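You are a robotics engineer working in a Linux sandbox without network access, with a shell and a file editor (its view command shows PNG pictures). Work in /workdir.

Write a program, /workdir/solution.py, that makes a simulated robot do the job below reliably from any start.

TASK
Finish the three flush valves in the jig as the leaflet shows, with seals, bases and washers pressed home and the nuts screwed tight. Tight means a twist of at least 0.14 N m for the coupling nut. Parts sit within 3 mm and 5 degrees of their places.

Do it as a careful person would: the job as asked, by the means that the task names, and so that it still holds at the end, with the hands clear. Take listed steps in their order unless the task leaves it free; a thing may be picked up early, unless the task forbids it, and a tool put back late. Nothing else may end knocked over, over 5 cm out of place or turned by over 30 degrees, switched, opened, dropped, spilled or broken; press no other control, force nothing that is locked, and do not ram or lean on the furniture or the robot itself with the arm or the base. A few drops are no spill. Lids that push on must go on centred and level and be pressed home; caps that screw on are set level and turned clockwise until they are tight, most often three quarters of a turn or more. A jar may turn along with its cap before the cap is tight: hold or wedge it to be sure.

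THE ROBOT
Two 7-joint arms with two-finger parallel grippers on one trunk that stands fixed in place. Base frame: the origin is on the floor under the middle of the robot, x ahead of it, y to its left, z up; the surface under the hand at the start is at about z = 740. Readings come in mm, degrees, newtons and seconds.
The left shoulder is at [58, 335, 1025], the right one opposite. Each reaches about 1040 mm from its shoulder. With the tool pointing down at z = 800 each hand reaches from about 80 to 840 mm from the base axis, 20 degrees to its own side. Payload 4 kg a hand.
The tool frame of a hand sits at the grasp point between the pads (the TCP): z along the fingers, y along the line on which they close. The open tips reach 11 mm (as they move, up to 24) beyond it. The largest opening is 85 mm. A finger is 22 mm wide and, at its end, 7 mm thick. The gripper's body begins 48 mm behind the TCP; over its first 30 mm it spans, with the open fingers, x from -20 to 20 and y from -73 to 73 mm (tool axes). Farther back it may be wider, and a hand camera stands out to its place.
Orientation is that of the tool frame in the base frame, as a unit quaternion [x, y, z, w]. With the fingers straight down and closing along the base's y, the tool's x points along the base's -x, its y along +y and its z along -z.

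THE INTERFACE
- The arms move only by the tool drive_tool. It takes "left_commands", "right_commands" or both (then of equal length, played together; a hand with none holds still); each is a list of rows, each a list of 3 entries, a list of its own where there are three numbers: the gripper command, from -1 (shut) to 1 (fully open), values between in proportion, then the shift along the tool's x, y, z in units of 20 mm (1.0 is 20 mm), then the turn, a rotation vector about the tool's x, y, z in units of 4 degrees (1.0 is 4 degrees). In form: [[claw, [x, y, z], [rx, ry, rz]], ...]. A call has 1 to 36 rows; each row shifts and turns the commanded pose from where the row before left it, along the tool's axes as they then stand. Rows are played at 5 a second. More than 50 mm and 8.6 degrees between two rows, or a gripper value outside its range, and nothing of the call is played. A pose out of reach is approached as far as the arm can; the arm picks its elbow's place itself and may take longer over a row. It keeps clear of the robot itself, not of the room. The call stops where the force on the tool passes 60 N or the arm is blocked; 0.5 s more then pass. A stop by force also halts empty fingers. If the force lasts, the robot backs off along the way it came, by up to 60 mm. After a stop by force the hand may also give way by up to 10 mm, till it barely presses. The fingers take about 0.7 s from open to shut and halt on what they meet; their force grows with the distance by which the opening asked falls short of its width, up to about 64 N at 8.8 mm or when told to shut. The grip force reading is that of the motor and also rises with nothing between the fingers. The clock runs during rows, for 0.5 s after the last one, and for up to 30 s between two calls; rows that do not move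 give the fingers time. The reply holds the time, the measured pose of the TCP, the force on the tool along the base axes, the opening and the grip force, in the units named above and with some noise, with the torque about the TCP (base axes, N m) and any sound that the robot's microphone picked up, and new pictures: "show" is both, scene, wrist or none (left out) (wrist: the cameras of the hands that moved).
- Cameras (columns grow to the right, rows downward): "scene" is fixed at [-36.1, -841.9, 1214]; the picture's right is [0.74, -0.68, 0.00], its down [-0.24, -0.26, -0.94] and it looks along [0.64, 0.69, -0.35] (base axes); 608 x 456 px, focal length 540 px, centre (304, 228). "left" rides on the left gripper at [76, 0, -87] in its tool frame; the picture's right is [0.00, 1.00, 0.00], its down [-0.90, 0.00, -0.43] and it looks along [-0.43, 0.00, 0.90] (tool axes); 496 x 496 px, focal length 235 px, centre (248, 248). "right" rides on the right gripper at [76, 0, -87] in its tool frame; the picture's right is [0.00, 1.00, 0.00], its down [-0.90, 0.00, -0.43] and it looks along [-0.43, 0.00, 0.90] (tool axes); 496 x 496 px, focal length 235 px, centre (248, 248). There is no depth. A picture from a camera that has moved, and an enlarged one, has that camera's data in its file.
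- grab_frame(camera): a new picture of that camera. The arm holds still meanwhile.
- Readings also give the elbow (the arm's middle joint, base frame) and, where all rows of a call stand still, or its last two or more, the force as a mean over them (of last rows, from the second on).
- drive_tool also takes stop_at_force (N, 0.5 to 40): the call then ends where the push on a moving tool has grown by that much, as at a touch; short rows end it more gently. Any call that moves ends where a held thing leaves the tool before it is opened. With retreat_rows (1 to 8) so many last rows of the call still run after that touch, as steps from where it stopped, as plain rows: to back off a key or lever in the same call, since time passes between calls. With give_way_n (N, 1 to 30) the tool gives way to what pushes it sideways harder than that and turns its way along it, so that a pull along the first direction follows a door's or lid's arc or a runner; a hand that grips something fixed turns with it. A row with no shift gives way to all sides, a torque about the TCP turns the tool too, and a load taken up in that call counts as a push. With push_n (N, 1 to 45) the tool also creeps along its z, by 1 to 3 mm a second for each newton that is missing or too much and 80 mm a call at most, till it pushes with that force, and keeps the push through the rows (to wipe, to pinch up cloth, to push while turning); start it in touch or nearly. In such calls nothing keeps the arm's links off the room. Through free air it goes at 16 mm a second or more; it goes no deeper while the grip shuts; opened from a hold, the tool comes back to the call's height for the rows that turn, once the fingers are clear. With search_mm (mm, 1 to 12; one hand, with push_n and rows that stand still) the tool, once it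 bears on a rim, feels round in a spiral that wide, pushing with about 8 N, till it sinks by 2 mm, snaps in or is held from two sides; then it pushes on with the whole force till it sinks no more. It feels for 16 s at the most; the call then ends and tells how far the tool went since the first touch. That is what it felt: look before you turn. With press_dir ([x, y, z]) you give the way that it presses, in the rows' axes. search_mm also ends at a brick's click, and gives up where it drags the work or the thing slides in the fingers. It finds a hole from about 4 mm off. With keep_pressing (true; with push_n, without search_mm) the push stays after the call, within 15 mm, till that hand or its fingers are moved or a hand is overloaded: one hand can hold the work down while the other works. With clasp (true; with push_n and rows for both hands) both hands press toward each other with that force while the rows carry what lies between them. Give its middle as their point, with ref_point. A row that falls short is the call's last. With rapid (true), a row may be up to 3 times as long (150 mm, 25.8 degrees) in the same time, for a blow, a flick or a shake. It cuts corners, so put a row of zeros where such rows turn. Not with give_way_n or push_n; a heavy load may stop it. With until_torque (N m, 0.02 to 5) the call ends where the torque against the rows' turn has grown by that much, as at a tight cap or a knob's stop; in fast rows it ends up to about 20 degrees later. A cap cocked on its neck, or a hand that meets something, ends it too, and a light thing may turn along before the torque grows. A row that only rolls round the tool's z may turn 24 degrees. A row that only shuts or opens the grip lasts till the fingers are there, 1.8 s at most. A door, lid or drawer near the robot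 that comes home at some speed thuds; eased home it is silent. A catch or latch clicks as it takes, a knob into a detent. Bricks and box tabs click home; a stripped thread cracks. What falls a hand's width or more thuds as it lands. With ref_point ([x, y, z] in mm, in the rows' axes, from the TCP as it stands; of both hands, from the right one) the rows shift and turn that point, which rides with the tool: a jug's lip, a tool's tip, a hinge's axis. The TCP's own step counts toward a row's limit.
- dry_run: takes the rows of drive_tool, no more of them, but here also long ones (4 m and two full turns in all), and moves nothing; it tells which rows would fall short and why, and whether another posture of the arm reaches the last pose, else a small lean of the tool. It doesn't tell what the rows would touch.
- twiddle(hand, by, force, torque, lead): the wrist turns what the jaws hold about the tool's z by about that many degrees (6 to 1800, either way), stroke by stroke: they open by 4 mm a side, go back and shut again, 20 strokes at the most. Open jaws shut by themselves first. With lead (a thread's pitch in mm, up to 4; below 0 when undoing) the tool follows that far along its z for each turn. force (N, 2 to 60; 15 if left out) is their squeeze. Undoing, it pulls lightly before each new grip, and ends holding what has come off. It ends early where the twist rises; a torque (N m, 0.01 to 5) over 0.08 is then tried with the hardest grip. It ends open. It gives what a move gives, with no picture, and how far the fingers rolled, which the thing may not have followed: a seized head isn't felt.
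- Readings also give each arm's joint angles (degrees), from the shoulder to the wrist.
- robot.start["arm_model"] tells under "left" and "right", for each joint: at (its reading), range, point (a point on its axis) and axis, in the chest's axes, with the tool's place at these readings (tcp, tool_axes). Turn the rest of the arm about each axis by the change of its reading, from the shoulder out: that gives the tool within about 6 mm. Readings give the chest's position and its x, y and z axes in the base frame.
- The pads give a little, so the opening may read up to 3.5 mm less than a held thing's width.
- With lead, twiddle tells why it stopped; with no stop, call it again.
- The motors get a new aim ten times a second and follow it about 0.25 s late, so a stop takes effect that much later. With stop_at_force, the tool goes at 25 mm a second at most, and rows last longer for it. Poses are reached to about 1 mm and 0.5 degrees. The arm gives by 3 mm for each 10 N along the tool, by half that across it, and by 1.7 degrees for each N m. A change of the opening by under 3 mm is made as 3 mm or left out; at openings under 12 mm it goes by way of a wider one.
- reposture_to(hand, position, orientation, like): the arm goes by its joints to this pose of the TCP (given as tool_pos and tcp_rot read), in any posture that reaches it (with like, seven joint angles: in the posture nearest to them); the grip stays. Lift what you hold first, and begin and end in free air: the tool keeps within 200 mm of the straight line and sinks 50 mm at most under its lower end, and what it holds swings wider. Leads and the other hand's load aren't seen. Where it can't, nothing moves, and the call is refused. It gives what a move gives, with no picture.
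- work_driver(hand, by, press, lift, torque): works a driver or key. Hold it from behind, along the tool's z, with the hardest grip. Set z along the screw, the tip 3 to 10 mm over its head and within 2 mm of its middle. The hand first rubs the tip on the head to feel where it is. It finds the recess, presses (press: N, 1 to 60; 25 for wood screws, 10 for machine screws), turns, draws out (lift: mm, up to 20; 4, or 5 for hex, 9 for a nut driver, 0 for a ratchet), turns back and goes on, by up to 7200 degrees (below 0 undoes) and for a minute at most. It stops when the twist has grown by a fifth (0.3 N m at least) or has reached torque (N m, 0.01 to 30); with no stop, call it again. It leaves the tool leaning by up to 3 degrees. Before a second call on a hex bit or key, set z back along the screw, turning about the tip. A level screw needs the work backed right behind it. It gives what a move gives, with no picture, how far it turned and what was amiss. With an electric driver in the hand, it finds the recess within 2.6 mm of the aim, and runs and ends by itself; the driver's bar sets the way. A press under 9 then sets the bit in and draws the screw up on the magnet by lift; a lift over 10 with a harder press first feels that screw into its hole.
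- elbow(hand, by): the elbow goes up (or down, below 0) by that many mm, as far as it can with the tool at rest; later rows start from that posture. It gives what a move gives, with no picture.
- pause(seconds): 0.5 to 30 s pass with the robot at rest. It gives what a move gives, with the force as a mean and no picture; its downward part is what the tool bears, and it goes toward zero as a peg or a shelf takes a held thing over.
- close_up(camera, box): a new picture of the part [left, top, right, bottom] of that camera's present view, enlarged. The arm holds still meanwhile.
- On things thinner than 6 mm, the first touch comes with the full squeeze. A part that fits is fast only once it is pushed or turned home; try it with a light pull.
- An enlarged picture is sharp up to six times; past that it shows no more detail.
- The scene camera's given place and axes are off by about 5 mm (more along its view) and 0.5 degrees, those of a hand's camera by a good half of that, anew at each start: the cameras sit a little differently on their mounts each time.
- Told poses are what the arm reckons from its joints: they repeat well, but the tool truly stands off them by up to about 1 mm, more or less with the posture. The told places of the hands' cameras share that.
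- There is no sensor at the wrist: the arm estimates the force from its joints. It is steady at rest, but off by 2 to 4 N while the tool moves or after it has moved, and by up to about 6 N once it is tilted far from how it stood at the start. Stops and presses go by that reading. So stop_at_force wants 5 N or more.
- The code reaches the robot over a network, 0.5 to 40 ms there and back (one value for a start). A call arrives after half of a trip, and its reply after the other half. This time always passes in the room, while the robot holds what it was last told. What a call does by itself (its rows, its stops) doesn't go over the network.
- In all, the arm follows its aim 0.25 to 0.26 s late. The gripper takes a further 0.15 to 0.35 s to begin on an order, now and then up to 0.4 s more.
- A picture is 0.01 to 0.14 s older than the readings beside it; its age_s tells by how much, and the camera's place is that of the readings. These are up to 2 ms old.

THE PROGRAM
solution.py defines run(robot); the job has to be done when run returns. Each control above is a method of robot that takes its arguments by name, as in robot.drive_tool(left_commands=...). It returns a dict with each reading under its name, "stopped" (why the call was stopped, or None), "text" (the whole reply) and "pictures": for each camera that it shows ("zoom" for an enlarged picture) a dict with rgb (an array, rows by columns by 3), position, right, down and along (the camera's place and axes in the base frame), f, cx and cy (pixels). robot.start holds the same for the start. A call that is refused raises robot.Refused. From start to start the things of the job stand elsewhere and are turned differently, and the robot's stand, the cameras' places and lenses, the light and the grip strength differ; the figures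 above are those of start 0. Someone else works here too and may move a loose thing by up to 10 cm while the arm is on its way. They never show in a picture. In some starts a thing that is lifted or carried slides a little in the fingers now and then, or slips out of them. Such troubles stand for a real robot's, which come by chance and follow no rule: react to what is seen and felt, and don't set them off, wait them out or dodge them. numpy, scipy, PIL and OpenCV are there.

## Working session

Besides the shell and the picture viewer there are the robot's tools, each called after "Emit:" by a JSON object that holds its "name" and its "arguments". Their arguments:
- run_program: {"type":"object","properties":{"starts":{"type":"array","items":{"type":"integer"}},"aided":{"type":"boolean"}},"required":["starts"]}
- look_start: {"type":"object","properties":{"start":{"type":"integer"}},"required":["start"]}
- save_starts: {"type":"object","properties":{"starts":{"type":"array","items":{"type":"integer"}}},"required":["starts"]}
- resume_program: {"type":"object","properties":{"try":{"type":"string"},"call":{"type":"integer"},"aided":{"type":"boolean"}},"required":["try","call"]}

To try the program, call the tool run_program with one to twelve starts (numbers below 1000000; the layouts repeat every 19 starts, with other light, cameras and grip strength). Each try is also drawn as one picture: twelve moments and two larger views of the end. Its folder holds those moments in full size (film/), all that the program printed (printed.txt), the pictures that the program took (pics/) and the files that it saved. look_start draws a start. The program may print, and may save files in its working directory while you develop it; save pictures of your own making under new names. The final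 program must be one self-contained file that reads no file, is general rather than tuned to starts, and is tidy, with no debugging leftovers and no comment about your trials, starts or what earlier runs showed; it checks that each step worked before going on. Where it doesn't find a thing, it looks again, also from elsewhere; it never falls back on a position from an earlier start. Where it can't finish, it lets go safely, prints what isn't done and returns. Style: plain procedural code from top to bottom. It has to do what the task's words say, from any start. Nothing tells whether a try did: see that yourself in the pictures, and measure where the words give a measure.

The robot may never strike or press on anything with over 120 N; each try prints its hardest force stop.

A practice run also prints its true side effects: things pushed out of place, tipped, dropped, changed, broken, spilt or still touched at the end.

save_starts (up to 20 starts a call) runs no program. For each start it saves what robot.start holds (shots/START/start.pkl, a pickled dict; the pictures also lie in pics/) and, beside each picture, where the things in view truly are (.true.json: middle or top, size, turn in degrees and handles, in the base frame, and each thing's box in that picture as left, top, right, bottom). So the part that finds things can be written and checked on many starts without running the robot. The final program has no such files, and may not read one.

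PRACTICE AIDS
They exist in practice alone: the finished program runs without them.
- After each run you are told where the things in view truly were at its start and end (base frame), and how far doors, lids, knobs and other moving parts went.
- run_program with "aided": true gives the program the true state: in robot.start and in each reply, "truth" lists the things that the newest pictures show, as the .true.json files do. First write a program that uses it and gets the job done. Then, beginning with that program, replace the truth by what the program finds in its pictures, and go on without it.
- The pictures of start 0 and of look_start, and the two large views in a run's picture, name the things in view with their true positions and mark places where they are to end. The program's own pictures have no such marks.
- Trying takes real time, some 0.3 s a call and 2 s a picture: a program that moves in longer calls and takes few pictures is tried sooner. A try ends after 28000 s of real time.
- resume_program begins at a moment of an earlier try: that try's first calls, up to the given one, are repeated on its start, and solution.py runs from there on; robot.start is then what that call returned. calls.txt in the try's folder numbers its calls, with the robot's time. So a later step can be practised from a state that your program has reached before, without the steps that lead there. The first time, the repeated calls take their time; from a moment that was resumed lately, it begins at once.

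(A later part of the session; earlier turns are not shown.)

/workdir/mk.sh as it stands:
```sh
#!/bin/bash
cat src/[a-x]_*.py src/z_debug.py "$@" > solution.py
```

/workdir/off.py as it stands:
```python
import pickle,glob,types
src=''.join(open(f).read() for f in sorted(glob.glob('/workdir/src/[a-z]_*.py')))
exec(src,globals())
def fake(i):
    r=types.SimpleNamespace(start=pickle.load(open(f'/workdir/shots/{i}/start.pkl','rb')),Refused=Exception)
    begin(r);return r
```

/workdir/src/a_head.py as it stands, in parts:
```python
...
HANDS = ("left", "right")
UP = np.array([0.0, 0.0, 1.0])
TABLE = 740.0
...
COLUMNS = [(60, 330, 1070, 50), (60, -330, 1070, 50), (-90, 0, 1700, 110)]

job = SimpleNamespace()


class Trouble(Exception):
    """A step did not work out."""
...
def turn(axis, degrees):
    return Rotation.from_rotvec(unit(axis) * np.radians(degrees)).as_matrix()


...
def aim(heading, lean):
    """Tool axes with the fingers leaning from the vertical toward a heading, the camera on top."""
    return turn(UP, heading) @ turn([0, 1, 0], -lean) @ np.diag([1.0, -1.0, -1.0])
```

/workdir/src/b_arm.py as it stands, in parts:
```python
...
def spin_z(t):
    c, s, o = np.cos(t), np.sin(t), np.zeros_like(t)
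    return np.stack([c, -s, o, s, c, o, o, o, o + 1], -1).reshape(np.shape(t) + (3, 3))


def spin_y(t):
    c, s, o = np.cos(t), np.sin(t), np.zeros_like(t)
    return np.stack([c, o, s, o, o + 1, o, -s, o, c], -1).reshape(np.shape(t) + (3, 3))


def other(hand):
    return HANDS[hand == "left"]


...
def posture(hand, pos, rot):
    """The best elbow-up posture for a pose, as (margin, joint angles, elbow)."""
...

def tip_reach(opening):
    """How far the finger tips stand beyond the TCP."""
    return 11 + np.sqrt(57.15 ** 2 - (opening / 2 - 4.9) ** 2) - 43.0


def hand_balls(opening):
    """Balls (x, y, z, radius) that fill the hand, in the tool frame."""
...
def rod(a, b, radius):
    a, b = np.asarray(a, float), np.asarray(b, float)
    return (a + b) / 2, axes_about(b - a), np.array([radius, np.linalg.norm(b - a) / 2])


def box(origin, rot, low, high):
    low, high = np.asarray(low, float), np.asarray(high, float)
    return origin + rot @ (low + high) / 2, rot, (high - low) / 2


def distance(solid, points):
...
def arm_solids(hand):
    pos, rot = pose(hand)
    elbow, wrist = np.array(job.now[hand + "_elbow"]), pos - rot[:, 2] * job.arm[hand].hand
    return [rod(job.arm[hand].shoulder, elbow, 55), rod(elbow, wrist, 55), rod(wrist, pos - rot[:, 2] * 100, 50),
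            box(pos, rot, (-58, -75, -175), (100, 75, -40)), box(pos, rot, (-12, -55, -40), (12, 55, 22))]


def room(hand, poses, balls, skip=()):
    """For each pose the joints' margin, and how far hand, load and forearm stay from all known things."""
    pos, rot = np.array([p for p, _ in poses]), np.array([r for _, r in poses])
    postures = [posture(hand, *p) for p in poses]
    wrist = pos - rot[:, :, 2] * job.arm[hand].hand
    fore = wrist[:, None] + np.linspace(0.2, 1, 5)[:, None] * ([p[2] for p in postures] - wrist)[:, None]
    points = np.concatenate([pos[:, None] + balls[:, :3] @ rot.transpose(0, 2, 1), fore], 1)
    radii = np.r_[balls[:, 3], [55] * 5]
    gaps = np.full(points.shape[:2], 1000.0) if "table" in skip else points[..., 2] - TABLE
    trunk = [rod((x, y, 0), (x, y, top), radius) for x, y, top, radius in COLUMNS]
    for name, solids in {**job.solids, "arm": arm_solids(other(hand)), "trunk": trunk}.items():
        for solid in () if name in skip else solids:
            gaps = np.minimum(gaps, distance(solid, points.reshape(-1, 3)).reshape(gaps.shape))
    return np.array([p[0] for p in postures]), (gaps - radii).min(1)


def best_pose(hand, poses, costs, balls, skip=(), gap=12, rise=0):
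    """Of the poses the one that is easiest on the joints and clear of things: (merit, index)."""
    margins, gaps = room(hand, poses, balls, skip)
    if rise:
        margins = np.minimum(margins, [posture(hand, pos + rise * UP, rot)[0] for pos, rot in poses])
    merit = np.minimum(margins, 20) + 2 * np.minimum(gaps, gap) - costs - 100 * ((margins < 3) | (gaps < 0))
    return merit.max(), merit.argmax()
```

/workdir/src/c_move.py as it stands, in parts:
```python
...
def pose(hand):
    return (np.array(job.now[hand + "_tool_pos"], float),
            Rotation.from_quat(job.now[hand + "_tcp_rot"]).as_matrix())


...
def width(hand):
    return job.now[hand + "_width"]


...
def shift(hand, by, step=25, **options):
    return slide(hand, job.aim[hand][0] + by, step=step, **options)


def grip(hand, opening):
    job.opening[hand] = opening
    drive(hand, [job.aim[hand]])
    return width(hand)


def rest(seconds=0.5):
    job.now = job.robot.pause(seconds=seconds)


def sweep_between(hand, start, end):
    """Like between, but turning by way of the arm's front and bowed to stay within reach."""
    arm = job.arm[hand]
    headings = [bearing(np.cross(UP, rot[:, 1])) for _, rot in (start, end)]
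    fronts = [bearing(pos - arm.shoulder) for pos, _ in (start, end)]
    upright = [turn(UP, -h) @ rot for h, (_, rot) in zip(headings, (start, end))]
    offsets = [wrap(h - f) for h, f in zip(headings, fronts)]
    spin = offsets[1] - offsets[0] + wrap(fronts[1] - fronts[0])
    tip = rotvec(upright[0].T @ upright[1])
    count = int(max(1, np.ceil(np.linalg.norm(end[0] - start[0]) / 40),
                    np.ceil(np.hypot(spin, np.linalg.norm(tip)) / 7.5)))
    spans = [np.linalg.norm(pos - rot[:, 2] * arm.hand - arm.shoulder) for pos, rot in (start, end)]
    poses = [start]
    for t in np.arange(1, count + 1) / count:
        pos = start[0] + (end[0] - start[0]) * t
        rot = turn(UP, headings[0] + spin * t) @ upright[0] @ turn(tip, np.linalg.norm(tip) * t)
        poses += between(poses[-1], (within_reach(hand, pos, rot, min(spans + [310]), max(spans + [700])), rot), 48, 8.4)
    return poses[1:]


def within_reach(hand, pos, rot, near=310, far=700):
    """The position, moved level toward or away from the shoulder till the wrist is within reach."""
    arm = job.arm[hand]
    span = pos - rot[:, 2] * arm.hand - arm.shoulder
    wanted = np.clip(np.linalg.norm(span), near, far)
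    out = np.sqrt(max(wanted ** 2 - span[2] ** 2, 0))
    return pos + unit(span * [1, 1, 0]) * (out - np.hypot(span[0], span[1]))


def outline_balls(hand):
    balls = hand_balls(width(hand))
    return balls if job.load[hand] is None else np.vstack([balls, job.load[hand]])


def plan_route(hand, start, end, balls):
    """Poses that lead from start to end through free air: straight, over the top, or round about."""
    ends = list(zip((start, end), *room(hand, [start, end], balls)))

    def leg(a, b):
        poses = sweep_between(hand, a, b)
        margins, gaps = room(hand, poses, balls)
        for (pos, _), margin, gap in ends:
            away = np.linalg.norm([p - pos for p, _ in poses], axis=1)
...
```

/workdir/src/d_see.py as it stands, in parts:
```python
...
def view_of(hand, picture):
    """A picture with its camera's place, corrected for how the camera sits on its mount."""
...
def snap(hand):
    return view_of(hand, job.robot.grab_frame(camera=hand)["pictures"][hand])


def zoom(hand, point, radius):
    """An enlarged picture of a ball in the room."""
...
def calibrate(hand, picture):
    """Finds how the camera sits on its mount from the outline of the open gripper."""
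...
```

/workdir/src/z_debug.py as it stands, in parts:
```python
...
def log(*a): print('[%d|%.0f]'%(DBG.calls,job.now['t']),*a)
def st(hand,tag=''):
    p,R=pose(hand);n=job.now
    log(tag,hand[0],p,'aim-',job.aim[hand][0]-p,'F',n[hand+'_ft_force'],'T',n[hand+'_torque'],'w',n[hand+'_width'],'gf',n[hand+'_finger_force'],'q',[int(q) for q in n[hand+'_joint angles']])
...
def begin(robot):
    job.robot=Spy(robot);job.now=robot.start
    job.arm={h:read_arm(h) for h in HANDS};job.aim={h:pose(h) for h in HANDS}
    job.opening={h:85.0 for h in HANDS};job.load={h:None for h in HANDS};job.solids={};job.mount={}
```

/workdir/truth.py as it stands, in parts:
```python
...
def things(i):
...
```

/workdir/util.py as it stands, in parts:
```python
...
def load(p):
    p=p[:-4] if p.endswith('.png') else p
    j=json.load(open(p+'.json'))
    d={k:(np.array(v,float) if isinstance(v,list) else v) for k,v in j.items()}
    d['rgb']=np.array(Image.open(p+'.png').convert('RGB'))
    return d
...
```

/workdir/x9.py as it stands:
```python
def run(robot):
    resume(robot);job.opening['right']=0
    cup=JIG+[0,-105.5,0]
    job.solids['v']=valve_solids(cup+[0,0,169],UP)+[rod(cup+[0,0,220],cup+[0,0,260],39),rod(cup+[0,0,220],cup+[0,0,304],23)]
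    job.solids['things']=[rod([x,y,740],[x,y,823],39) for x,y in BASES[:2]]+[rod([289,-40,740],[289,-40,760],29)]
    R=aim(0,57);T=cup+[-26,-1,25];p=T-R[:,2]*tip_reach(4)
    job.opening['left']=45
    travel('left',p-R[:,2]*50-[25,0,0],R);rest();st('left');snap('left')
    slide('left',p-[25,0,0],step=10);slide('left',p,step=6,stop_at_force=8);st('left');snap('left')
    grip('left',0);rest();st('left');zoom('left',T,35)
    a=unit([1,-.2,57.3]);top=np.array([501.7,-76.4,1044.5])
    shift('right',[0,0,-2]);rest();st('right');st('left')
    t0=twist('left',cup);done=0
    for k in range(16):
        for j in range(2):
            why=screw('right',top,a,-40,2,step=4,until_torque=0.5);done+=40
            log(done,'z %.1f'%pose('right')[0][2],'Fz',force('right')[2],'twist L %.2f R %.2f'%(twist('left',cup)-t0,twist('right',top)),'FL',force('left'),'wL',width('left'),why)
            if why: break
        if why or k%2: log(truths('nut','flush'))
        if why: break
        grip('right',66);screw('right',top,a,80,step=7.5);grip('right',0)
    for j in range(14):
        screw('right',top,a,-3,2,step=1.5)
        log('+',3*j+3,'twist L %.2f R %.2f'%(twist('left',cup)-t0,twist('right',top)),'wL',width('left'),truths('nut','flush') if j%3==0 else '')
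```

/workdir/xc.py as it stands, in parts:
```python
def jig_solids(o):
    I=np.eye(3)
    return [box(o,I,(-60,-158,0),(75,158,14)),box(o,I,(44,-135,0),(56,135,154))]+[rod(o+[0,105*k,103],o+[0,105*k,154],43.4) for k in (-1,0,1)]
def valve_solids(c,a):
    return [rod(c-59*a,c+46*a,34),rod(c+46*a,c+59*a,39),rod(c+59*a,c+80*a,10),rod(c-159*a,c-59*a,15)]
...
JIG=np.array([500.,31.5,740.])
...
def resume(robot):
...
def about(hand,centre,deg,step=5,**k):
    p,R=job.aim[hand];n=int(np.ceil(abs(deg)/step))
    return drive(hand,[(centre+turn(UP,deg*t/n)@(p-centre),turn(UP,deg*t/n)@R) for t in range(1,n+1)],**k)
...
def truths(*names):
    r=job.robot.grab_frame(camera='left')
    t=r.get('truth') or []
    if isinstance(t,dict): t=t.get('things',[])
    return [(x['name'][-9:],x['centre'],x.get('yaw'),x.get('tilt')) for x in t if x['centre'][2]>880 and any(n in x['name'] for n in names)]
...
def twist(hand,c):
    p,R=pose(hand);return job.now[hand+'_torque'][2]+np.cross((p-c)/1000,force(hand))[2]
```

```bash
cd /workdir && python3 - <<'E'
s=open('src/b_arm.py').read()
i=s.index('def room(');j=s.index('def best_pose')
s=s[:i]+'''def clearance(hand, pos, rot, elbow, balls, skip=()):
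    """For rows of tool poses and elbows, how far hand, load and arm stay from all known things."""
    arm = job.arm[hand]
    wrist = pos - rot[:, :, 2] * arm.hand
    links = [wrist + t * (elbow - wrist) for t in (0.2, 0.4, 0.6, 0.8, 1)] + [(2 * elbow + arm.shoulder) / 3]
    points = np.concatenate([pos[:, None] + balls[:, :3] @ rot.transpose(0, 2, 1), np.stack(links, 1)], 1)
    radii = np.r_[balls[:, 3], [55] * len(links)]
    gaps = np.minimum(ROOM_FRONT - points[..., 0], ROOM_SIDE - abs(points[..., 1]))
    if "table" not in skip:
        gaps = np.minimum(gaps, points[..., 2] - TABLE)
    trunk = [rod((x, y, 0), (x, y, top), radius) for x, y, top, radius in COLUMNS]
    for name, solids in {**job.solids, "arm": arm_solids(other(hand)), "trunk": trunk}.items():
        for solid in () if name in skip else solids:
            gaps = np.minimum(gaps, distance(solid, points.reshape(-1, 3)).reshape(gaps.shape))
    return (gaps - radii).min(1)


def room(hand, poses, balls, skip=()):
    """For each pose the joints' margin and the clearance."""
    margins, _, elbows = zip(*[posture(hand, *p) for p in poses])
    pos, rot = np.array([p for p, _ in poses]), np.array([r for _, r in poses])
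    return np.array(margins), clearance(hand, pos, rot, np.array(elbows), balls, skip)


'''+s[j:]
s=s.replace('''def tip_reach(''','''def forward(hand, q):
    """Tool positions, tool axes and elbows for rows of joint angles."""
    arm = job.arm[hand]
    t = (np.radians(q) * arm.signs).T
    upper = spin_z(t[0]) @ spin_y(t[1])
    fore = upper @ spin_z(t[2]) @ spin_y(t[3])
    tool = fore @ spin_z(t[4]) @ spin_y(t[5]) @ spin_z(t[6]) @ arm.twist
    elbow = arm.shoulder + arm.upper * upper[..., 2]
    return elbow + arm.fore * fore[..., 2] + arm.hand * tool[..., 2], tool, elbow


def tip_reach(''')
open('src/b_arm.py','w').write(s)
s=open('src/a_head.py').read()
s=s.replace('''
job = SimpleNamespace()''','''# Arms and hands keep to this side of the walls round the table.
ROOM_FRONT, ROOM_SIDE = 1040.0, 740.0

job = SimpleNamespace()''')
open('src/a_head.py','w').write(s)
s=open('src/c_move.py').read()
i=s.index('def sweep_between');j=s.index('def within_reach')
s=s[:i]+s[j:]
i=s.index('def plan_route')
s=s[:i]+'''def joints(hand):
    return np.array(job.now[hand + "_joint angles"], float)


def joint_line(hand, a, b, step):
    """Stops (position, rotation, joint angles) from a to b with the joints turning evenly, and the elbows."""
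    t = np.linspace(0, 1, 2 + int(np.max(abs(b[2] - a[2]) * [1, 1, 0.8, 1, 0.6, 0.6, 0.25]) / step))[:, None]
    q = a[2] + t * (b[2] - a[2])
    pos, rot, elbow = forward(hand, q)
    return pos + (1 - t) * (a[0] - pos[0]) + t * (b[0] - pos[-1]), rot, q, elbow


def plan_route(hand, start, end, balls):
    """Stops that lead from start to end through free air: straight, over the top, or round about."""
    def stop(pos, rot):
        pos = within_reach(hand, pos, rot)
        margin, q, _ = posture(hand, pos, rot)
        return (pos, rot, q) if margin > 5 else None

    def clear(a, b):
        pos, rot, _, elbow = joint_line(hand, a, b, 2.0)
        needed = np.full(len(pos), 25.0)
        for (at, _, _), gap in zip((start, end), end_gaps):
            needed = np.minimum(needed, gap - 3 + 0.15 * np.linalg.norm(pos - at, axis=1))
        return (clearance(hand, pos, rot, elbow, balls) >= needed).all()

    def length(stops):
        return sum(abs(b[2] - a[2]).max() + 15 for a, b in zip(stops, stops[1:]))

    pos, rot, _, elbow = joint_line(hand, start, end, 1000)
    end_gaps = clearance(hand, pos, rot, elbow, balls)
    ways = [(0, 0), (0, 90), (0, 180), (0, 300), (80, 40), (160, 80), (240, 160)]
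    outs, ins = ([[e]] + [[e, stop(e[0] - back * e[1][:, 2] + up * UP, e[1])] for back, up in ways[1:]] for e in (start, end))
    outs, ins = ([way for way in side if len(way) == 1 or way[1] and clear(*way)] for side in (outs, ins))
    for a, b in sorted(((a, b) for a in outs for b in ins), key=lambda pair: length(pair[0] + pair[1][::-1])):
        if clear(a[-1], b[-1]):
            return a + b[::-1]
    chance = np.random.default_rng(0)
    for count in range(250):
        pos, rot, _ = forward(hand, start[2] + chance.uniform(0, 1) * (end[2] - start[2]))
        rot = turn(UP, chance.normal(0, 25)) @ rot @ turn([0, 1, 0], chance.normal(0, 20))
        via = stop(pos + chance.normal([-30, 0, 80], 70 + count / 3), rot)
        if via and clear(via, via):
            first, last = (next((way for way in side[:4] + side[:3:-1][:4] if clear(way[-1], via)), None) for side in (outs, ins))
            if first and last:
                return first + [via] + last[::-1]
            outs += [first + [via]] if first else []
            ins += [last + [via]] if last else []
    raise Trouble(f"there is no clear way for the {hand} hand")


def travel(hand, pos, rot, opening=None):
    """Takes the hand through free air to a pose, by its joints so that the elbow stays up."""
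    pos = np.asarray(pos, float)
    margin, q, _ = posture(hand, pos, rot)
    if margin < 0:
        raise Trouble(f"a pose is out of the {hand} arm's reach")
    if opening is not None and opening < width(hand) - 3:
        grip(hand, opening)
    route = plan_route(hand, (*pose(hand), joints(hand)), (pos, rot, q), outline_balls(hand))
    for a, b in zip(route, route[1:]):
        for at, axes, like, _ in list(zip(*joint_line(hand, a, b, 55)))[1:]:
            try:
                job.now = job.robot.reposture_to(hand=hand, position=at.tolist(), like=like.tolist(),
                                                 orientation=Rotation.from_matrix(axes).as_quat().tolist())
            except job.robot.Refused:
                raise Trouble(f"the {hand} arm cannot go where it has to") from None
            job.aim[hand] = pose(hand)
            if job.now["stopped"]:
                raise Trouble(f"the {hand} hand was stopped on its way")
    if opening is not None and opening > width(hand) + 3:
        grip(hand, opening)
'''
open('src/c_move.py','w').write(s)
E
cat > t3.py <<'E'
exec(open('off.py').read());import time
fake(1);exec(open('xc.py').read())
cup=JIG+[0,-105.5,0];job.solids['jig']=jig_solids(JIG)
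job.solids['v']=valve_solids(cup+[0,0,169],UP)+[rod(cup+[0,0,220],cup+[0,0,260],39),rod(cup+[0,0,220],cup+[0,0,304],23)]
job.now=dict(job.now);R=aim(65,25);p=np.array([501,-76,1059.])
job.now['right_tool_pos']=p;job.now['right_tcp_rot']=Rotation.from_matrix(R).as_quat();job.now['right_elbow']=posture('right',p,R)[2]
R=aim(0,57);T=cup+[-26,-1,25];p=T-R[:,2]*tip_reach(4)
end=(p-R[:,2]*50-[25,0,0],R);start=(np.array([500,78,1039.5]),aim(-90,100))
print(room('left',[start,end,(p,R)],hand_balls(45)))
t=time.time();r=plan_route('left',(*start,posture('left',*start)[1]),(*end,posture('left',*end)[1]),hand_balls(85));print(time.time()-t,len(r),[(p,q) for p,_,q in r])
E
python3 t3.py; sed -i "s/^    job.opening\['left'\]=45$//; s/travel('left',p-R\[:,2\]\*50-\[25,0,0\],R);/travel('left',p-R[:,2]*50-[25,0,0],R,45);/" x9.py; ./mk.sh xc.py x9.py
```

```text
(array([32.5, 16.9, 21.8]), array([68.3, 45.8,  4.6]))
0.08718299865722656 4 [(array([ 500. ,   78. , 1039.5]), array([-43.6,  74.2, -63.7, 107.3, -55.4,  50.1, 142.5])), (array([ 500. ,  156.8, 1065.6]), array([-49.9,  66. , -56.9, 104.5, -54.3,  64.9, 137.6])), (array([386. , -75. , 985.9]), array([  67.4,   30.7,  -18.9,  109. ,   77.8,   69. , -133.8])), (array([386. , -75. , 805.9]), array([  51. ,   63.8,  -45.4,  112.3,  103.4,   92.7, -158.1]))]
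```

Emit:
{"name": "resume_program", "arguments": {"try": "018_start1", "call": 218, "aided": true}}

```text
start 1: the program ran to its end; ended at 404 s after 107 calls; force stops 0; side effects: vj valve3 stem is still touched; vj nut3 is still touched; picture: runs/023_start1/film.png
truly, at the start (base frame, mm): unsealed flush valve middle [449.0, 485.0, 776.0], turned -91.0 degrees; unsealed flush valve middle [461.0, 374.0, 776.0], turned -88.0 degrees; unsealed flush valve middle [473.0, 263.0, 776.0], turned -85.0 degrees; orange seal middle [279.0, -176.0, 761.0], turned -83.0 degrees; valve base middle [634.0, 9.0, 782.0], turned -26.0 degrees; rubber washer middle [369.0, -166.0, 759.0], turned -83.0 degrees; coupling nut middle [289.0, -40.0, 750.0], turned 162.0 degrees; orange seal middle [292.0, -284.0, 761.0], turned -83.0 degrees; valve base middle [682.0, -338.0, 782.0], turned 102.0 degrees; rubber washer middle [381.0, -273.0, 759.0], turned -83.0 degrees; coupling nut middle [579.0, -310.0, 750.0], turned -123.0 degrees; orange seal middle [304.0, -391.0, 761.0], turned -83.0 degrees; valve base middle [694.0, -191.0, 782.0], turned 158.0 degrees; rubber washer middle [394.0, -381.0, 759.0], turned -83.0 degrees; coupling nut middle [498.0, -433.0, 750.0], turned -76.0 degrees; unsealed valve stem middle [461.0, 262.0, 775.0], slid to -0.0 (shut 0.0, open -32.0)
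truly, at the end (base frame, mm): unsealed flush valve middle [461.0, 375.0, 776.0], turned -88.0 degrees; unsealed flush valve middle [501.0, -76.0, 910.0], turned 178.0 degrees; orange seal middle [279.0, -176.0, 761.0], turned -83.0 degrees; valve base middle [634.0, 9.0, 782.0], turned -26.0 degrees; rubber washer middle [369.0, -166.0, 759.0], turned -83.0 degrees; coupling nut middle [289.0, -40.0, 750.0], turned 162.0 degrees; orange seal middle [292.0, -284.0, 761.0], turned -83.0 degrees; valve base middle [682.0, -338.0, 782.0], turned 102.0 degrees; rubber washer middle [381.0, -273.0, 759.0], turned -83.0 degrees; coupling nut middle [579.0, -310.0, 750.0], turned -123.0 degrees; orange seal middle [503.0, -77.0, 987.0], turned -175.0 degrees; valve base middle [503.0, -77.0, 1003.0], turned 142.0 degrees; rubber washer middle [503.0, -77.0, 999.0], turned 163.0 degrees; coupling nut middle [504.0, -77.0, 1043.0], turned -90.0 degrees; unsealed valve stem middle [500.0, -76.0, 897.0], slid to -0.7 (shut 0.0, open -32.0); seal board middle [336.0, -278.0, 752.0], turned -83.0 degrees
truly, parts that move: unsealed valve stem slides from 0 (shut) to -32 (open) mm: -0 at the start, -0.9 to -0 on the way, -0.7 at the end

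[66|349] [('ush valve', [501.0, -76.0, 910.0], -180.0, 2), ('pling nut', [504.0, -79.0, 1045.0], -123.0, 2)]
[70|357] 840 z 1054.9 Fz 1.3 twist L 0.06 R -0.15 FL [ 1.2 -0.3  2. ] wL 4.8 None
[71|360] 880 z 1054.8 Fz 2.2 twist L 0.37 R -0.02 FL [ 1.2 -0.8 -0.5] wL 4.8 None
[75|369] 920 z 1055.1 Fz 2.0 twist L -0.10 R -0.03 FL [ 1.5 -0.1  0.9] wL 4.8 None
[76|371] 960 z 1055.2 Fz 0.8 twist L 0.14 R -0.04 FL [ 0.8  0.2 -0.3] wL 4.8 None
   [77] grab_frame >> taken
[77|371] [('ush valve', [501.0, -76.0, 910.0], 180.0, 2), ('pling nut', [504.0, -78.0, 1044.0], 76.0, 2)]
[81|379] 1000 z 1055.8 Fz 1.6 twist L 0.31 R 0.07 FL [ 1.2 -2.5 -0.7] wL 4.8 None
[82|382] 1040 z 1055.5 Fz 3.2 twist L 0.26 R -0.00 FL [ 1.4 -0.7  0. ] wL 4.8 None
[86|390] 1080 z 1054.5 Fz 0.9 twist L 0.12 R 0.28 FL [ 0.9 -2.1  0.4] wL 4.8 None
   [87] drive_tool >> stopped in row 3 (right hand): the torque grew by the amount asked; the commanded pose is now the measured one
[87|392] 1120 z 1054.7 Fz 0.5 twist L 0.34 R -0.07 FL [ 1.4 -3.5  1. ] wL 4.8 stopped in row 3 (right hand): the torque grew by the amount asked; the commanded pose is now the measured one
   [88] grab_frame >> taken
[88|392] [('ush valve', [501.0, -76.0, 910.0], 178.0, 2), ('pling nut', [505.0, -76.0, 1043.0], -48.0, 2)]
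   [90] grab_frame >> taken
[90|392] + 3 twist L 0.18 R 0.25 wL 4.8 [('ush valve', [501.0, -76.0, 910.0], 178.0, 2), ('pling nut', [505.0, -76.0, 1043.0], -51.0, 2)]
[91|394] + 6 twist L -0.12 R 0.04 wL 4.8 
[92|394] + 9 twist L -0.14 R 0.22 wL 4.8 
   [94] grab_frame >> taken
[94|395] + 12 twist L -0.31 R 0.28 wL 4.8 [('ush valve', [501.0, -76.0, 910.0], 178.0, 2), ('pling nut', [505.0, -76.0, 1043.0], -60.0, 2)]
[95|396] + 15 twist L 0.04 R 0.38 wL 4.8 
[96|397] + 18 twist L 0.20 R 0.37 wL 4.8 
   [98] grab_frame >> taken
[98|398] + 21 twist L 0.13 R 0.29 wL 4.8 [('ush valve', [501.0, -76.0, 910.0], 178.0, 2), ('pling nut', [505.0, -76.0, 1043.0], -69.0, 2)]
[99|399] + 24 twist L 0.23 R 0.25 wL 4.8 
[100|400] + 27 twist L 0.02 R 0.31 wL 4.8 
   [102] grab_frame >> taken
[102|401] + 30 twist L -0.09 R 0.26 wL 4.8 [('ush valve', [501.0, -76.0, 910.0], 178.0, 2), ('pling nut', [505.0, -77.0, 1043.0], -78.0, 2)]
[103|402] + 33 twist L -0.13 R 0.32 wL 4.8 
[104|403] + 36 twist L 0.05 R 0.30 wL 4.8 
   [106] grab_frame >> taken
[106|404] + 39 twist L 0.02 R 0.27 wL 4.8 [('ush valve', [501.0, -76.0, 910.0], 178.0, 2), ('pling nut', [505.0, -77.0, 1043.0], -86.0, 2)]
[107|404] + 42 twist L 0.01 R 0.47 wL 4.8
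```

```bash
cd /workdir; grep -v "taken" runs/023_start1/printed.txt | cut -c1-220 | head -60; ls runs/023_start1/pics | head
```

```text
[5|238]  l [385.7 -74.8 805.8] aim- [ 0.2  0.1 -0.1] F [2.6, -2.4, -0.7] T [0.13, 0.07, 0.38] w 44.8 gf 0.1 q [52, 63, -43, 112, 103, 91, -159]
[8|241]  l [453.4 -75.2 778.9] aim- [-0.4  0.2 -0.2] F [1.8, -2.3, -1.0] T [0.04, 0.07, 0.2] w 44.8 gf 0.1 q [46, 66, -38, 108, 111, 84, -155]
[11|244]  l [453.1 -75.4 779. ] aim- [-0.1  0.4 -0.3] F [1.2, -1.9, -0.3] T [-0.09, 0.15, 0.06] w 4.8 gf 46.4 q [46, 66, -38, 108, 111, 84, -155]
[14|246]  r [ 501.5  -75.6 1062.3] aim- [0.1 0.  0. ] F [-0.7, -0.7, 5.5] T [0.06, -0.19, -0.06] w 57.9 gf 47.7 q [2, 19, -25, 85, -5, 61, 40]
[14|246]  l [453.2 -75.4 779. ] aim- [-0.2  0.4 -0.3] F [1.4, -1.8, -0.4] T [-0.11, 0.15, 0.05] w 4.8 gf 46.3 q [46, 66, -38, 108, 111, 84, -155]
[15|248] 40 z 1061.8 Fz 5.4 twist L -0.02 R -0.11 FL [ 1.  -1.2 -0.4] wL 4.8 None
[16|251] 80 z 1061.6 Fz 6.3 twist L -0.05 R -0.04 FL [ 1.3 -0.3 -0.8] wL 4.8 None
[20|259] 120 z 1059.7 Fz 0.8 twist L 0.09 R -0.10 FL [ 0.9 -1.5 -0.1] wL 4.8 None
[21|262] 160 z 1059.6 Fz 1.7 twist L -0.27 R 0.24 FL [ 1.5  0.6 -0.7] wL 4.8 None
[22|262] [('ush valve', [500.0, -76.0, 910.0], 180.0, 1), ('pling nut', [504.0, -77.0, 1049.0], 158.0, 1)]
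[26|270] 200 z 1060.6 Fz 0.6 twist L 0.03 R -0.14 FL [-0.8 -0.7 -0.3] wL 4.8 None
[27|274] 240 z 1060.4 Fz 1.4 twist L -0.16 R 0.09 FL [2.7 0.8 1.7] wL 4.8 None
[31|282] 280 z 1060.3 Fz 1.7 twist L -0.05 R -0.01 FL [ 2.  -0.7  1.9] wL 4.8 None
[32|285] 320 z 1060.4 Fz 0.8 twist L 0.01 R 0.00 FL [ 1.7 -0.8  0.7] wL 4.8 None
[33|285] [('ush valve', [501.0, -76.0, 910.0], 180.0, 2), ('pling nut', [505.0, -76.0, 1048.0], -1.0, 2)]
[37|293] 360 z 1060.1 Fz 1.8 twist L 0.11 R -0.07 FL [ 0.5 -1.4  0.5] wL 4.8 None
[38|296] 400 z 1060.2 Fz 3.5 twist L 0.40 R 0.09 FL [ 0.8 -2.3 -1.1] wL 4.8 None
[42|304] 440 z 1059.0 Fz 2.0 twist L 0.27 R -0.01 FL [ 1.5 -2.4  0. ] wL 4.8 None
[43|306] 480 z 1058.6 Fz 3.3 twist L 0.30 R 0.04 FL [ 2.3 -1.5 -0.3] wL 4.8 None
[44|306] [('ush valve', [500.0, -76.0, 910.0], 180.0, 2), ('pling nut', [504.0, -77.0, 1047.0], -161.0, 2)]
[48|314] 520 z 1058.4 Fz 3.4 twist L -0.00 R 0.09 FL [ 1.4 -0.5  1.1] wL 4.8 None
[49|317] 560 z 1058.1 Fz 4.3 twist L 0.11 R -0.05 FL [ 0.5  0.1 -1. ] wL 4.8 None
[53|325] 600 z 1057.5 Fz 1.8 twist L 0.37 R 0.07 FL [ 1.6 -2.3  0.6] wL 4.8 None
[54|327] 640 z 1057.1 Fz 0.3 twist L 0.40 R 0.19 FL [ 1.5 -0.8  0.4] wL 4.8 None
[55|327] [('ush valve', [501.0, -76.0, 910.0], -180.0, 2), ('pling nut', [505.0, -78.0, 1046.0], 38.0, 2)]
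[59|336] 680 z 1057.2 Fz 2.3 twist L 0.34 R -0.11 FL [ 0.5 -1.6 -0.1] wL 4.8 None
[60|338] 720 z 1056.9 Fz 4.0 twist L 0.42 R -0.10 FL [ 1.5 -0.8 -0.1] wL 4.8 None
[64|346] 760 z 1056.1 Fz 4.2 twist L 0.30 R 0.00 FL [ 2.3 -1.7  1. ] wL 4.8 None
[65|349] 800 z 1055.8 Fz 5.1 twist L -0.13 R -0.06 FL [ 2.3  2.7 -1.3] wL 4.8 None
[66|349] [('ush valve', [501.0, -76.0, 910.0], -180.0, 2), ('pling nut', [504.0, -79.0, 1045.0], -123.0, 2)]
[70|357] 840 z 1054.9 Fz 1.3 twist L 0.06 R -0.15 FL [ 1.2 -0.3  2. ] wL 4.8 None
[71|360] 880 z 1054.8 Fz 2.2 twist L 0.37 R -0.02 FL [ 1.2 -0.8 -0.5] wL 4.8 None
[75|369] 920 z 1055.1 Fz 2.0 twist L -0.10 R -0.03 FL [ 1.5 -0.1  0.9] wL 4.8 None
[76|371] 960 z 1055.2 Fz 0.8 twist L 0.14 R -0.04 FL [ 0.8  0.2 -0.3] wL 4.8 None
[77|371] [('ush valve', [501.0, -76.0, 910.0], 180.0, 2), ('pling nut', [504.0, -78.0, 1044.0], 76.0, 2)]
[81|379] 1000 z 1055.8 Fz 1.6 twist L 0.31 R 0.07 FL [ 1.2 -2.5 -0.7] wL 4.8 None
[82|382] 1040 z 1055.5 Fz 3.2 twist L 0.26 R -0.00 FL [ 1.4 -0.7  0. ] wL 4.8 None
[86|390] 1080 z 1054.5 Fz 0.9 twist L 0.12 R 0.28 FL [ 0.9 -2.1  0.4] wL 4.8 None
   [87] drive_tool >> stopped in row 3 (right hand): the torque grew by the amount asked; the commanded pose is now the measured one
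[87|392] 1120 z 1054.7 Fz 0.5 twist L 0.34 R -0.07 FL [ 1.4 -3.5  1. ] wL 4.8 stopped in row 3 (right hand): the torque grew by the amount asked; the commanded pose is now the measured one
[88|392] [('ush valve', [501.0, -76.0, 910.0], 178.0, 2), ('pling nut', [505.0, -76.0, 1043.0], -48.0, 2)]
[90|392] + 3 twist L 0.18 R 0.25 wL 4.8 [('ush valve', [501.0, -76.0, 910.0], 178.0, 2), ('pling nut', [505.0, -76.0, 1043.0], -51.0, 2)]
[91|394] + 6 twist L -0.12 R 0.04 wL 4.8 
[92|394] + 9 twist L -0.14 R 0.22 wL 4.8 
[94|395] + 12 twist L -0.31 R 0.28 wL 4.8 [('ush valve', [501.0, -76.0, 910.0], 178.0, 2), ('pling nut', [505.0, -76.0, 1043.0], -60.0, 2)]
[95|396] + 15 twist L 0.04 R 0.38 wL 4.8 
[96|397] + 18 twist L 0.20 R 0.37 wL 4.8 
[98|398] + 21 twist L 0.13 R 0.29 wL 4.8 [('ush valve', [501.0, -76.0, 910.0], 178.0, 2), ('pling nut', [505.0, -76.0, 1043.0], -69.0, 2)]
[99|399] + 24 twist L 0.23 R 0.25 wL 4.8 
[100|400] + 27 twist L 0.02 R 0.31 wL 4.8 
[102|401] + 30 twist L -0.09 R 0.26 wL 4.8 [('ush valve', [501.0, -76.0, 910.0], 178.0, 2), ('pling nut', [505.0, -77.0, 1043.0], -78.0, 2)]
[103|402] + 33 twist L -0.13 R 0.32 wL 4.8 
[104|403] + 36 twist L 0.05 R 0.30 wL 4.8 
[106|404] + 39 twist L 0.02 R 0.27 wL 4.8 [('ush valve', [501.0, -76.0, 910.0], 178.0, 2), ('pling nut', [505.0, -77.0, 1043.0], -86.0, 2)]
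[107|404] + 42 twist L 0.01 R 0.47 wL 4.8 
264_zoom.json
264_zoom.png
271_left.json
271_left.png
274_left.json
274_left.png
277_zoom.json
277_zoom.png
289_left.json
289_left.png
```

```bash
cd /workdir && tail -2 runs/023_start1/calls.txt; cat > x10.py <<'E'
def run(robot):
    resume(robot);job.opening={'right':0,'left':0}
    cup=JIG+[0,-105.5,0];top=np.array([501.7,-76.4,1044.5])
    np.set_printoptions(precision=2)
    def series(tag):
        for s in (0.5,2.0):
            v=[]
            for k in range(4): rest(s);v.append([twist('right',top),job.now['right_torque'][2],twist('left',cup)])
            print(tag,s,np.array(v).T.tolist() and np.round(np.array(v).T,2).tolist())
    series('held');print(job.now['text'])
    grip('right',66);series('open');log(truths('nut','flush'))
    grip('left',40);rest();log(truths('nut','flush'));zoom('left',cup+[-26,0,25],40)
    grip('right',0);log(truths('nut','flush'));st('right')
    shift('right',[-3.5,2.5,0],step=2);rest();st('right');log(truths('nut','flush'))
    grip('right',70);rest(1);log(truths('nut','flush'))
    rest(5);log(truths('nut','flush'));rest(10);log(truths('nut','flush'))
    print(job.robot.grab_frame(camera='right')['truth'][:2])
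E
./mk.sh xc.py x10.py
```

```text
324 403.5 s grab_frame
325 404.5 s drive_tool
```

Emit:
{"name": "resume_program", "arguments": {"try": "023_start1", "call": 325, "aided": true}}

```text
start 1: the program ran to its end; ended at 459 s after 35 calls; force stops 0; side effects: none; picture: runs/024_start1/film.png
truly, at the start (base frame, mm): unsealed flush valve middle [449.0, 485.0, 776.0], turned -91.0 degrees; unsealed flush valve middle [461.0, 374.0, 776.0], turned -88.0 degrees; unsealed flush valve middle [473.0, 263.0, 776.0], turned -85.0 degrees; orange seal middle [279.0, -176.0, 761.0], turned -83.0 degrees; valve base middle [634.0, 9.0, 782.0], turned -26.0 degrees; rubber washer middle [369.0, -166.0, 759.0], turned -83.0 degrees; coupling nut middle [289.0, -40.0, 750.0], turned 162.0 degrees; orange seal middle [292.0, -284.0, 761.0], turned -83.0 degrees; valve base middle [682.0, -338.0, 782.0], turned 102.0 degrees; rubber washer middle [381.0, -273.0, 759.0], turned -83.0 degrees; coupling nut middle [579.0, -310.0, 750.0], turned -123.0 degrees; orange seal middle [304.0, -391.0, 761.0], turned -83.0 degrees; valve base middle [694.0, -191.0, 782.0], turned 158.0 degrees; rubber washer middle [394.0, -381.0, 759.0], turned -83.0 degrees; coupling nut middle [498.0, -433.0, 750.0], turned -76.0 degrees; unsealed valve stem middle [461.0, 262.0, 775.0], slid to -0.0 (shut 0.0, open -32.0)
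truly, at the end (base frame, mm): unsealed flush valve middle [461.0, 375.0, 776.0], turned -88.0 degrees; unsealed flush valve middle [498.0, -75.0, 910.0], turned 178.0 degrees; orange seal middle [279.0, -176.0, 761.0], turned -83.0 degrees; valve base middle [634.0, 9.0, 782.0], turned -26.0 degrees; rubber washer middle [369.0, -166.0, 759.0], turned -83.0 degrees; coupling nut middle [289.0, -40.0, 750.0], turned 162.0 degrees; orange seal middle [292.0, -284.0, 761.0], turned -83.0 degrees; valve base middle [682.0, -338.0, 782.0], turned 102.0 degrees; rubber washer middle [381.0, -273.0, 759.0], turned -83.0 degrees; coupling nut middle [579.0, -310.0, 750.0], turned -123.0 degrees; orange seal middle [499.0, -75.0, 987.0], turned -175.0 degrees; valve base middle [499.0, -75.0, 1003.0], turned 142.0 degrees; rubber washer middle [499.0, -75.0, 999.0], turned 163.0 degrees; coupling nut middle [499.0, -75.0, 1043.0], turned -90.0 degrees; unsealed valve stem middle [498.0, -75.0, 896.0], slid to -0.6 (shut 0.0, open -32.0); seal board middle [336.0, -278.0, 752.0], turned -83.0 degrees
truly, parts that move: unsealed valve stem slides from 0 (shut) to -32 (open) mm: -0 at the start, -0.9 to -0 on the way, -0.6 at the end
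, -73.4, 778.8]
left_tcp_rot: [0.878, -0.013, 0.478, 0.003]
left_ft_force: [1.3, -0.9, 0.6]
left_mean force: [1.32, -0.92, 0.62]
left_torque: [0.36, 0.07, 0.31]
left_width: 4.8
left_finger_force: 46.5
left_joint angles: [46.0, 66.0, -38.0, 109.8, 112.4, 84.5, -155.4]
left_elbow: [331.1, 59.0, 1199.0]
right_tool_pos: [500.2, -76.5, 1054.8]
right_tcp_rot: [0.966, -0.18, 0.18, 0.04]
right_ft_force: [-1.2, 2.7, 0.1]
right_mean force: [-1.21, 2.78, 0.15]
right_torque: [-0.09, -0.1, 0.27]
right_width: 57.6
right_finger_force: 48.5
right_joint angles: [41.2, 20.1, -0.1, 83.9, 20.6, 67.8, -68.9]
right_elbow: [173.2, -238.9, 1419.9]
chest position: [0.1, 0.2, 1024.6]
chest axes: [[1.0, 0.0, 0.0], [0.0, 1.0, -0.0001], [0.0, 0.0001, 1.0]]
open 0.5 [[-0.04, -0.04, -0.05, -0.05], [-0.04, -0.04, -0.05, -0.05], [0.58, 0.59, 0.58, 0.58]]
open 2.0 [[-0.05, -0.05, -0.04, -0.04], [-0.05, -0.05, -0.04, -0.04], [0.61, 0.61, 0.61, 0.61]]
   [18] grab_frame >> taken
[18|433] [('ush valve', [500.0, -76.0, 910.0], 179.0, 2), ('pling nut', [504.0, -76.0, 1043.0], -89.0, 2)]
   [21] grab_frame >> taken
[21|436] [('ush valve', [500.0, -75.0, 909.0], 179.0, 1), ('pling nut', [503.0, -74.0, 1042.0], -90.0, 1)]
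   [24] grab_frame >> taken
[24|438] [('ush valve', [500.0, -76.0, 910.0], 178.0, 1), ('pling nut', [502.0, -77.0, 1043.0], -90.0, 1)]
[24|438]  r [ 500.4  -76.6 1055.2] aim- [ 0.  -0.2 -0.3] F [-0.7, 0.4, 0.0] T [-0.09, -0.12, -0.05] w 57.6 gf 48.3 q [41, 20, 0, 83, 20, 68, -69]
[26|440]  r [ 497.1  -74.9 1055.2] aim- [ 0.1 -0.2  0. ] F [0.7, -0.6, 2.9] T [-0.08, -0.35, -0.09] w 57.6 gf 49.0 q [42, 20, 0, 84, 21, 67, -70]
   [27] grab_frame >> taken
[27|440] [('ush valve', [498.0, -75.0, 910.0], 178.0, 0), ('pling nut', [499.0, -75.0, 1043.0], -90.0, 0)]
   [30] grab_frame >> taken
[30|442] [('ush valve', [498.0, -75.0, 910.0], 178.0, 0), ('pling nut', [499.0, -75.0, 1043.0], -90.0, 0)]
   [32] grab_frame >> taken
[32|448] [('ush valve', [498.0, -75.0, 910.0], 178.0, 0), ('pling nut', [499.0, -75.0, 1043.0], -90.0, 0)]
   [34] grab_frame >> taken
[34|458] [('ush valve', [498.0, -75.0, 910.0], 178.0, 0), ('pling nut', [499.0, -75.0, 1043.0], -90.0, 0)]
   [35] grab_frame >> taken
[{'name': 'unsealed flush valve', 'centre': [449.0, 485.0, 776.0], 'size': [78.0, 78.0, 118.0], 'yaw': -91.0, 'tilt': 86, 'foot_top_z': [719.0, 833.0]}, {'name': 'unsealed flush valve', 'centre': [461.0, 375.0, 776.0], 'size': [78.0, 78.0, 118.0], 'yaw': -88.0, 'tilt': 86, 'foot_top_z': [719.0, 833.0]}]
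```

```bash
cd /workdir && head -3 runs/024_start1/printed.txt; python3 - <<'E'
import json,glob
for i in (1,):
    for f in sorted(glob.glob(f'shots/{i}/pics/*.true.json'))[:1]:
        print(json.load(open(f)))
E
cat truth.py mont.py
```

```text
held 0.5 [[0.26, 0.27, 0.27, 0.27], [0.26, 0.27, 0.27, 0.27], [0.3, 0.28, 0.3, 0.32]]
held 2.0 [[0.27, 0.26, 0.27, 0.27], [0.27, 0.26, 0.27, 0.27], [0.34, 0.34, 0.35, 0.35]]
t: 418.5
{'time_s': 0.0, 'things': [{'name': 'unsealed flush valve', 'centre': [449.0, 485.0, 776.0], 'size': [78.0, 78.0, 118.0], 'yaw': -91.0, 'tilt': 86, 'foot_top_z': [719.0, 833.0], 'box': [394, 160, 462, 235]}, {'name': 'unsealed flush valve', 'centre': [461.0, 374.0, 776.0], 'size': [78.0, 78.0, 118.0], 'yaw': -88.0, 'tilt': 86, 'foot_top_z': [719.0, 833.0], 'box': [337, 168, 391, 241]}, {'name': 'unsealed flush valve', 'centre': [473.0, 263.0, 776.0], 'size': [78.0, 78.0, 118.0], 'yaw': -85.0, 'tilt': 86, 'foot_top_z': [719.0, 833.0], 'box': [281, 175, 323, 247]}, {'name': 'orange seal', 'centre': [279.0, -176.0, 761.0], 'size': [58.0, 58.0, 4.0], 'yaw': -83.0, 'tilt': 0, 'foot_top_z': [759.0, 762.0], 'box': [5, 60, 47, 106]}, {'name': 'valve base', 'centre': [634.0, 9.0, 782.0], 'size': [78.0, 78.0, 83.0], 'yaw': -26.0, 'tilt': 0, 'foot_top_z': [740.0, 823.0], 'box': [158, 283, 194, 306]}, {'name': 'rubber washer', 'centre': [369.0, -166.0, 759.0], 'size': [64.0, 64.0, 6.0], 'yaw': -83.0, 'tilt': 0, 'foot_top_z': [756.0, 762.0], 'box': [34, 126, 75, 167]}, {'name': 'coupling nut', 'centre': [289.0, -40.0, 750.0], 'size': [58.0, 58.0, 20.0], 'yaw': 162.0, 'tilt': 0, 'foot_top_z': [740.0, 760.0], 'box': [98, 69, 141, 114]}, {'name': 'orange seal', 'centre': [292.0, -284.0, 761.0], 'size': [58.0, 58.0, 4.0], 'yaw': -83.0, 'tilt': 0, 'foot_top_z': [759.0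, 762.0]}, {'name': 'valve base', 'centre': [682.0, -338.0, 782.0], 'size': [78.0, 78.0, 83.0], 'yaw': 102.0, 'tilt': 0, 'foot_top_z': [740.0, 823.0], 'box': [0, 279, 50, 324]}, {'name': 'rubber washer', 'centre': [381.0, -273.0, 759.0], 'size': [64.0, 64.0, 6.0], 'yaw': -83.0, 'tilt': 0, 'foot_top_z': [756.0, 762.0], 'box': [0, 138, 17, 174]}, {'name': 'coupling nut', 'centre': [579.0, -310.0, 750.0], 'size': [58.0, 58.0, 20.0], 'yaw': -123.0, 'tilt': 0, 'foot_top_z': [740.0, 760.0], 'box': [7, 240, 44, 268]}, {'name': 'orange seal', 'centre': [304.0, -391.0, 761.0], 'size': [58.0, 58.0, 4.0], 'yaw': -83.0, 'tilt': 0, 'foot_top_z': [759.0, 762.0]}, {'name': 'valve base', 'centre': [694.0, -191.0, 782.0], 'size': [78.0, 78.0, 83.0], 'yaw': 158.0, 'tilt': 0, 'foot_top_z': [740.0, 823.0], 'box': [64, 284, 114, 329]}, {'name': 'rubber washer', 'centre': [394.0, -381.0, 759.0], 'size': [64.0, 64.0, 6.0], 'yaw': -83.0, 'tilt': 0, 'foot_top_z': [756.0, 762.0]}, {'name': 'coupling nut', 'centre': [498.0, -433.0, 750.0], 'size': [58.0, 58.0, 20.0], 'yaw': -76.0, 'tilt': 0, 'foot_top_z': [740.0, 760.0]}, {'name': 'unsealed valve stem', 'centre': [461.0, 262.0, 775.0], 'moves': 'slides', 'axis': [1.0, 0.05, 0.06], 'now': -0.0, 'shut_open': [0.0, -32.0], 'box': [277, 108, 315, 251]}]}
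import json
def things(i):
    seen={}
    for c in ['scene','left','right']:
        for t in json.load(open(f'/workdir/shots/{i%19}/pics/000_{c}.true.json'))['things']:
            seen[(t['name'],tuple(t['centre']))]=t
    out={}
    for (n,c),t in seen.items(): out.setdefault(n,[]).append(c)
    return out
import sys,numpy as np
from PIL import Image, ImageDraw
def mont(files,out,cols=3,scale=1.0):
    ims=[Image.open(f).convert('RGB') for f in files]
    w=max(i.width for i in ims);h=max(i.height for i in ims)
    rows=(len(ims)+cols-1)//cols
    M=Image.new('RGB',(w*cols,h*rows))
    d=ImageDraw.Draw(M)
    for k,(i,f) in enumerate(zip(ims,files)):
        M.paste(i,((k%cols)*w,(k//cols)*h)); d.text(((k%cols)*w+3,(k//cols)*h+3),f.split('/')[-1],fill=(255,255,0))
    if scale!=1: M=M.resize((int(M.width*scale),int(M.height*scale)),Image.LANCZOS)
    M.save(out)
if __name__=='__main__':
    mont(sys.argv[3:],'/workdir/tmp/m.png',int(sys.argv[1]),float(sys.argv[2]))
```

```bash
cd /workdir && cat > x11.py <<'E'
import pickle
def run(robot):
    begin(robot);out=[]
    for h in HANDS:
        print(h,calibrate(h,robot.start['pictures'][h]),job.mount[h][0],pose(h)[0])
        out.append(view_of(h,robot.start['pictures'][h]))
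    job.solids['all']=[box(np.zeros(3),np.eye(3),(200,-800,740),(1000,800,900)),box(np.zeros(3),np.eye(3),(560,0,740),(1000,800,1045))]
    for h,p,hd,l in (('left',(450,450,1100),0,20),('right',(400,-400,1100),0,15),('left',(620,130,1120),-20,25),('left',(400,200,1100),0,15),('right',(720,-400,1100),0,25),('right',(680,-100,1120),20,25),('right',(400,-120,1100),0,15)):
        travel(h,p,aim(hd,l));rest();out.append(snap(h))
    for v in out: v.rgb=v.rgb.astype(np.uint8);del v.tone
    pickle.dump([vars(v) for v in out],open('views.pkl','wb'))
E
./mk.sh x11.py
```

```text
(no output)
```

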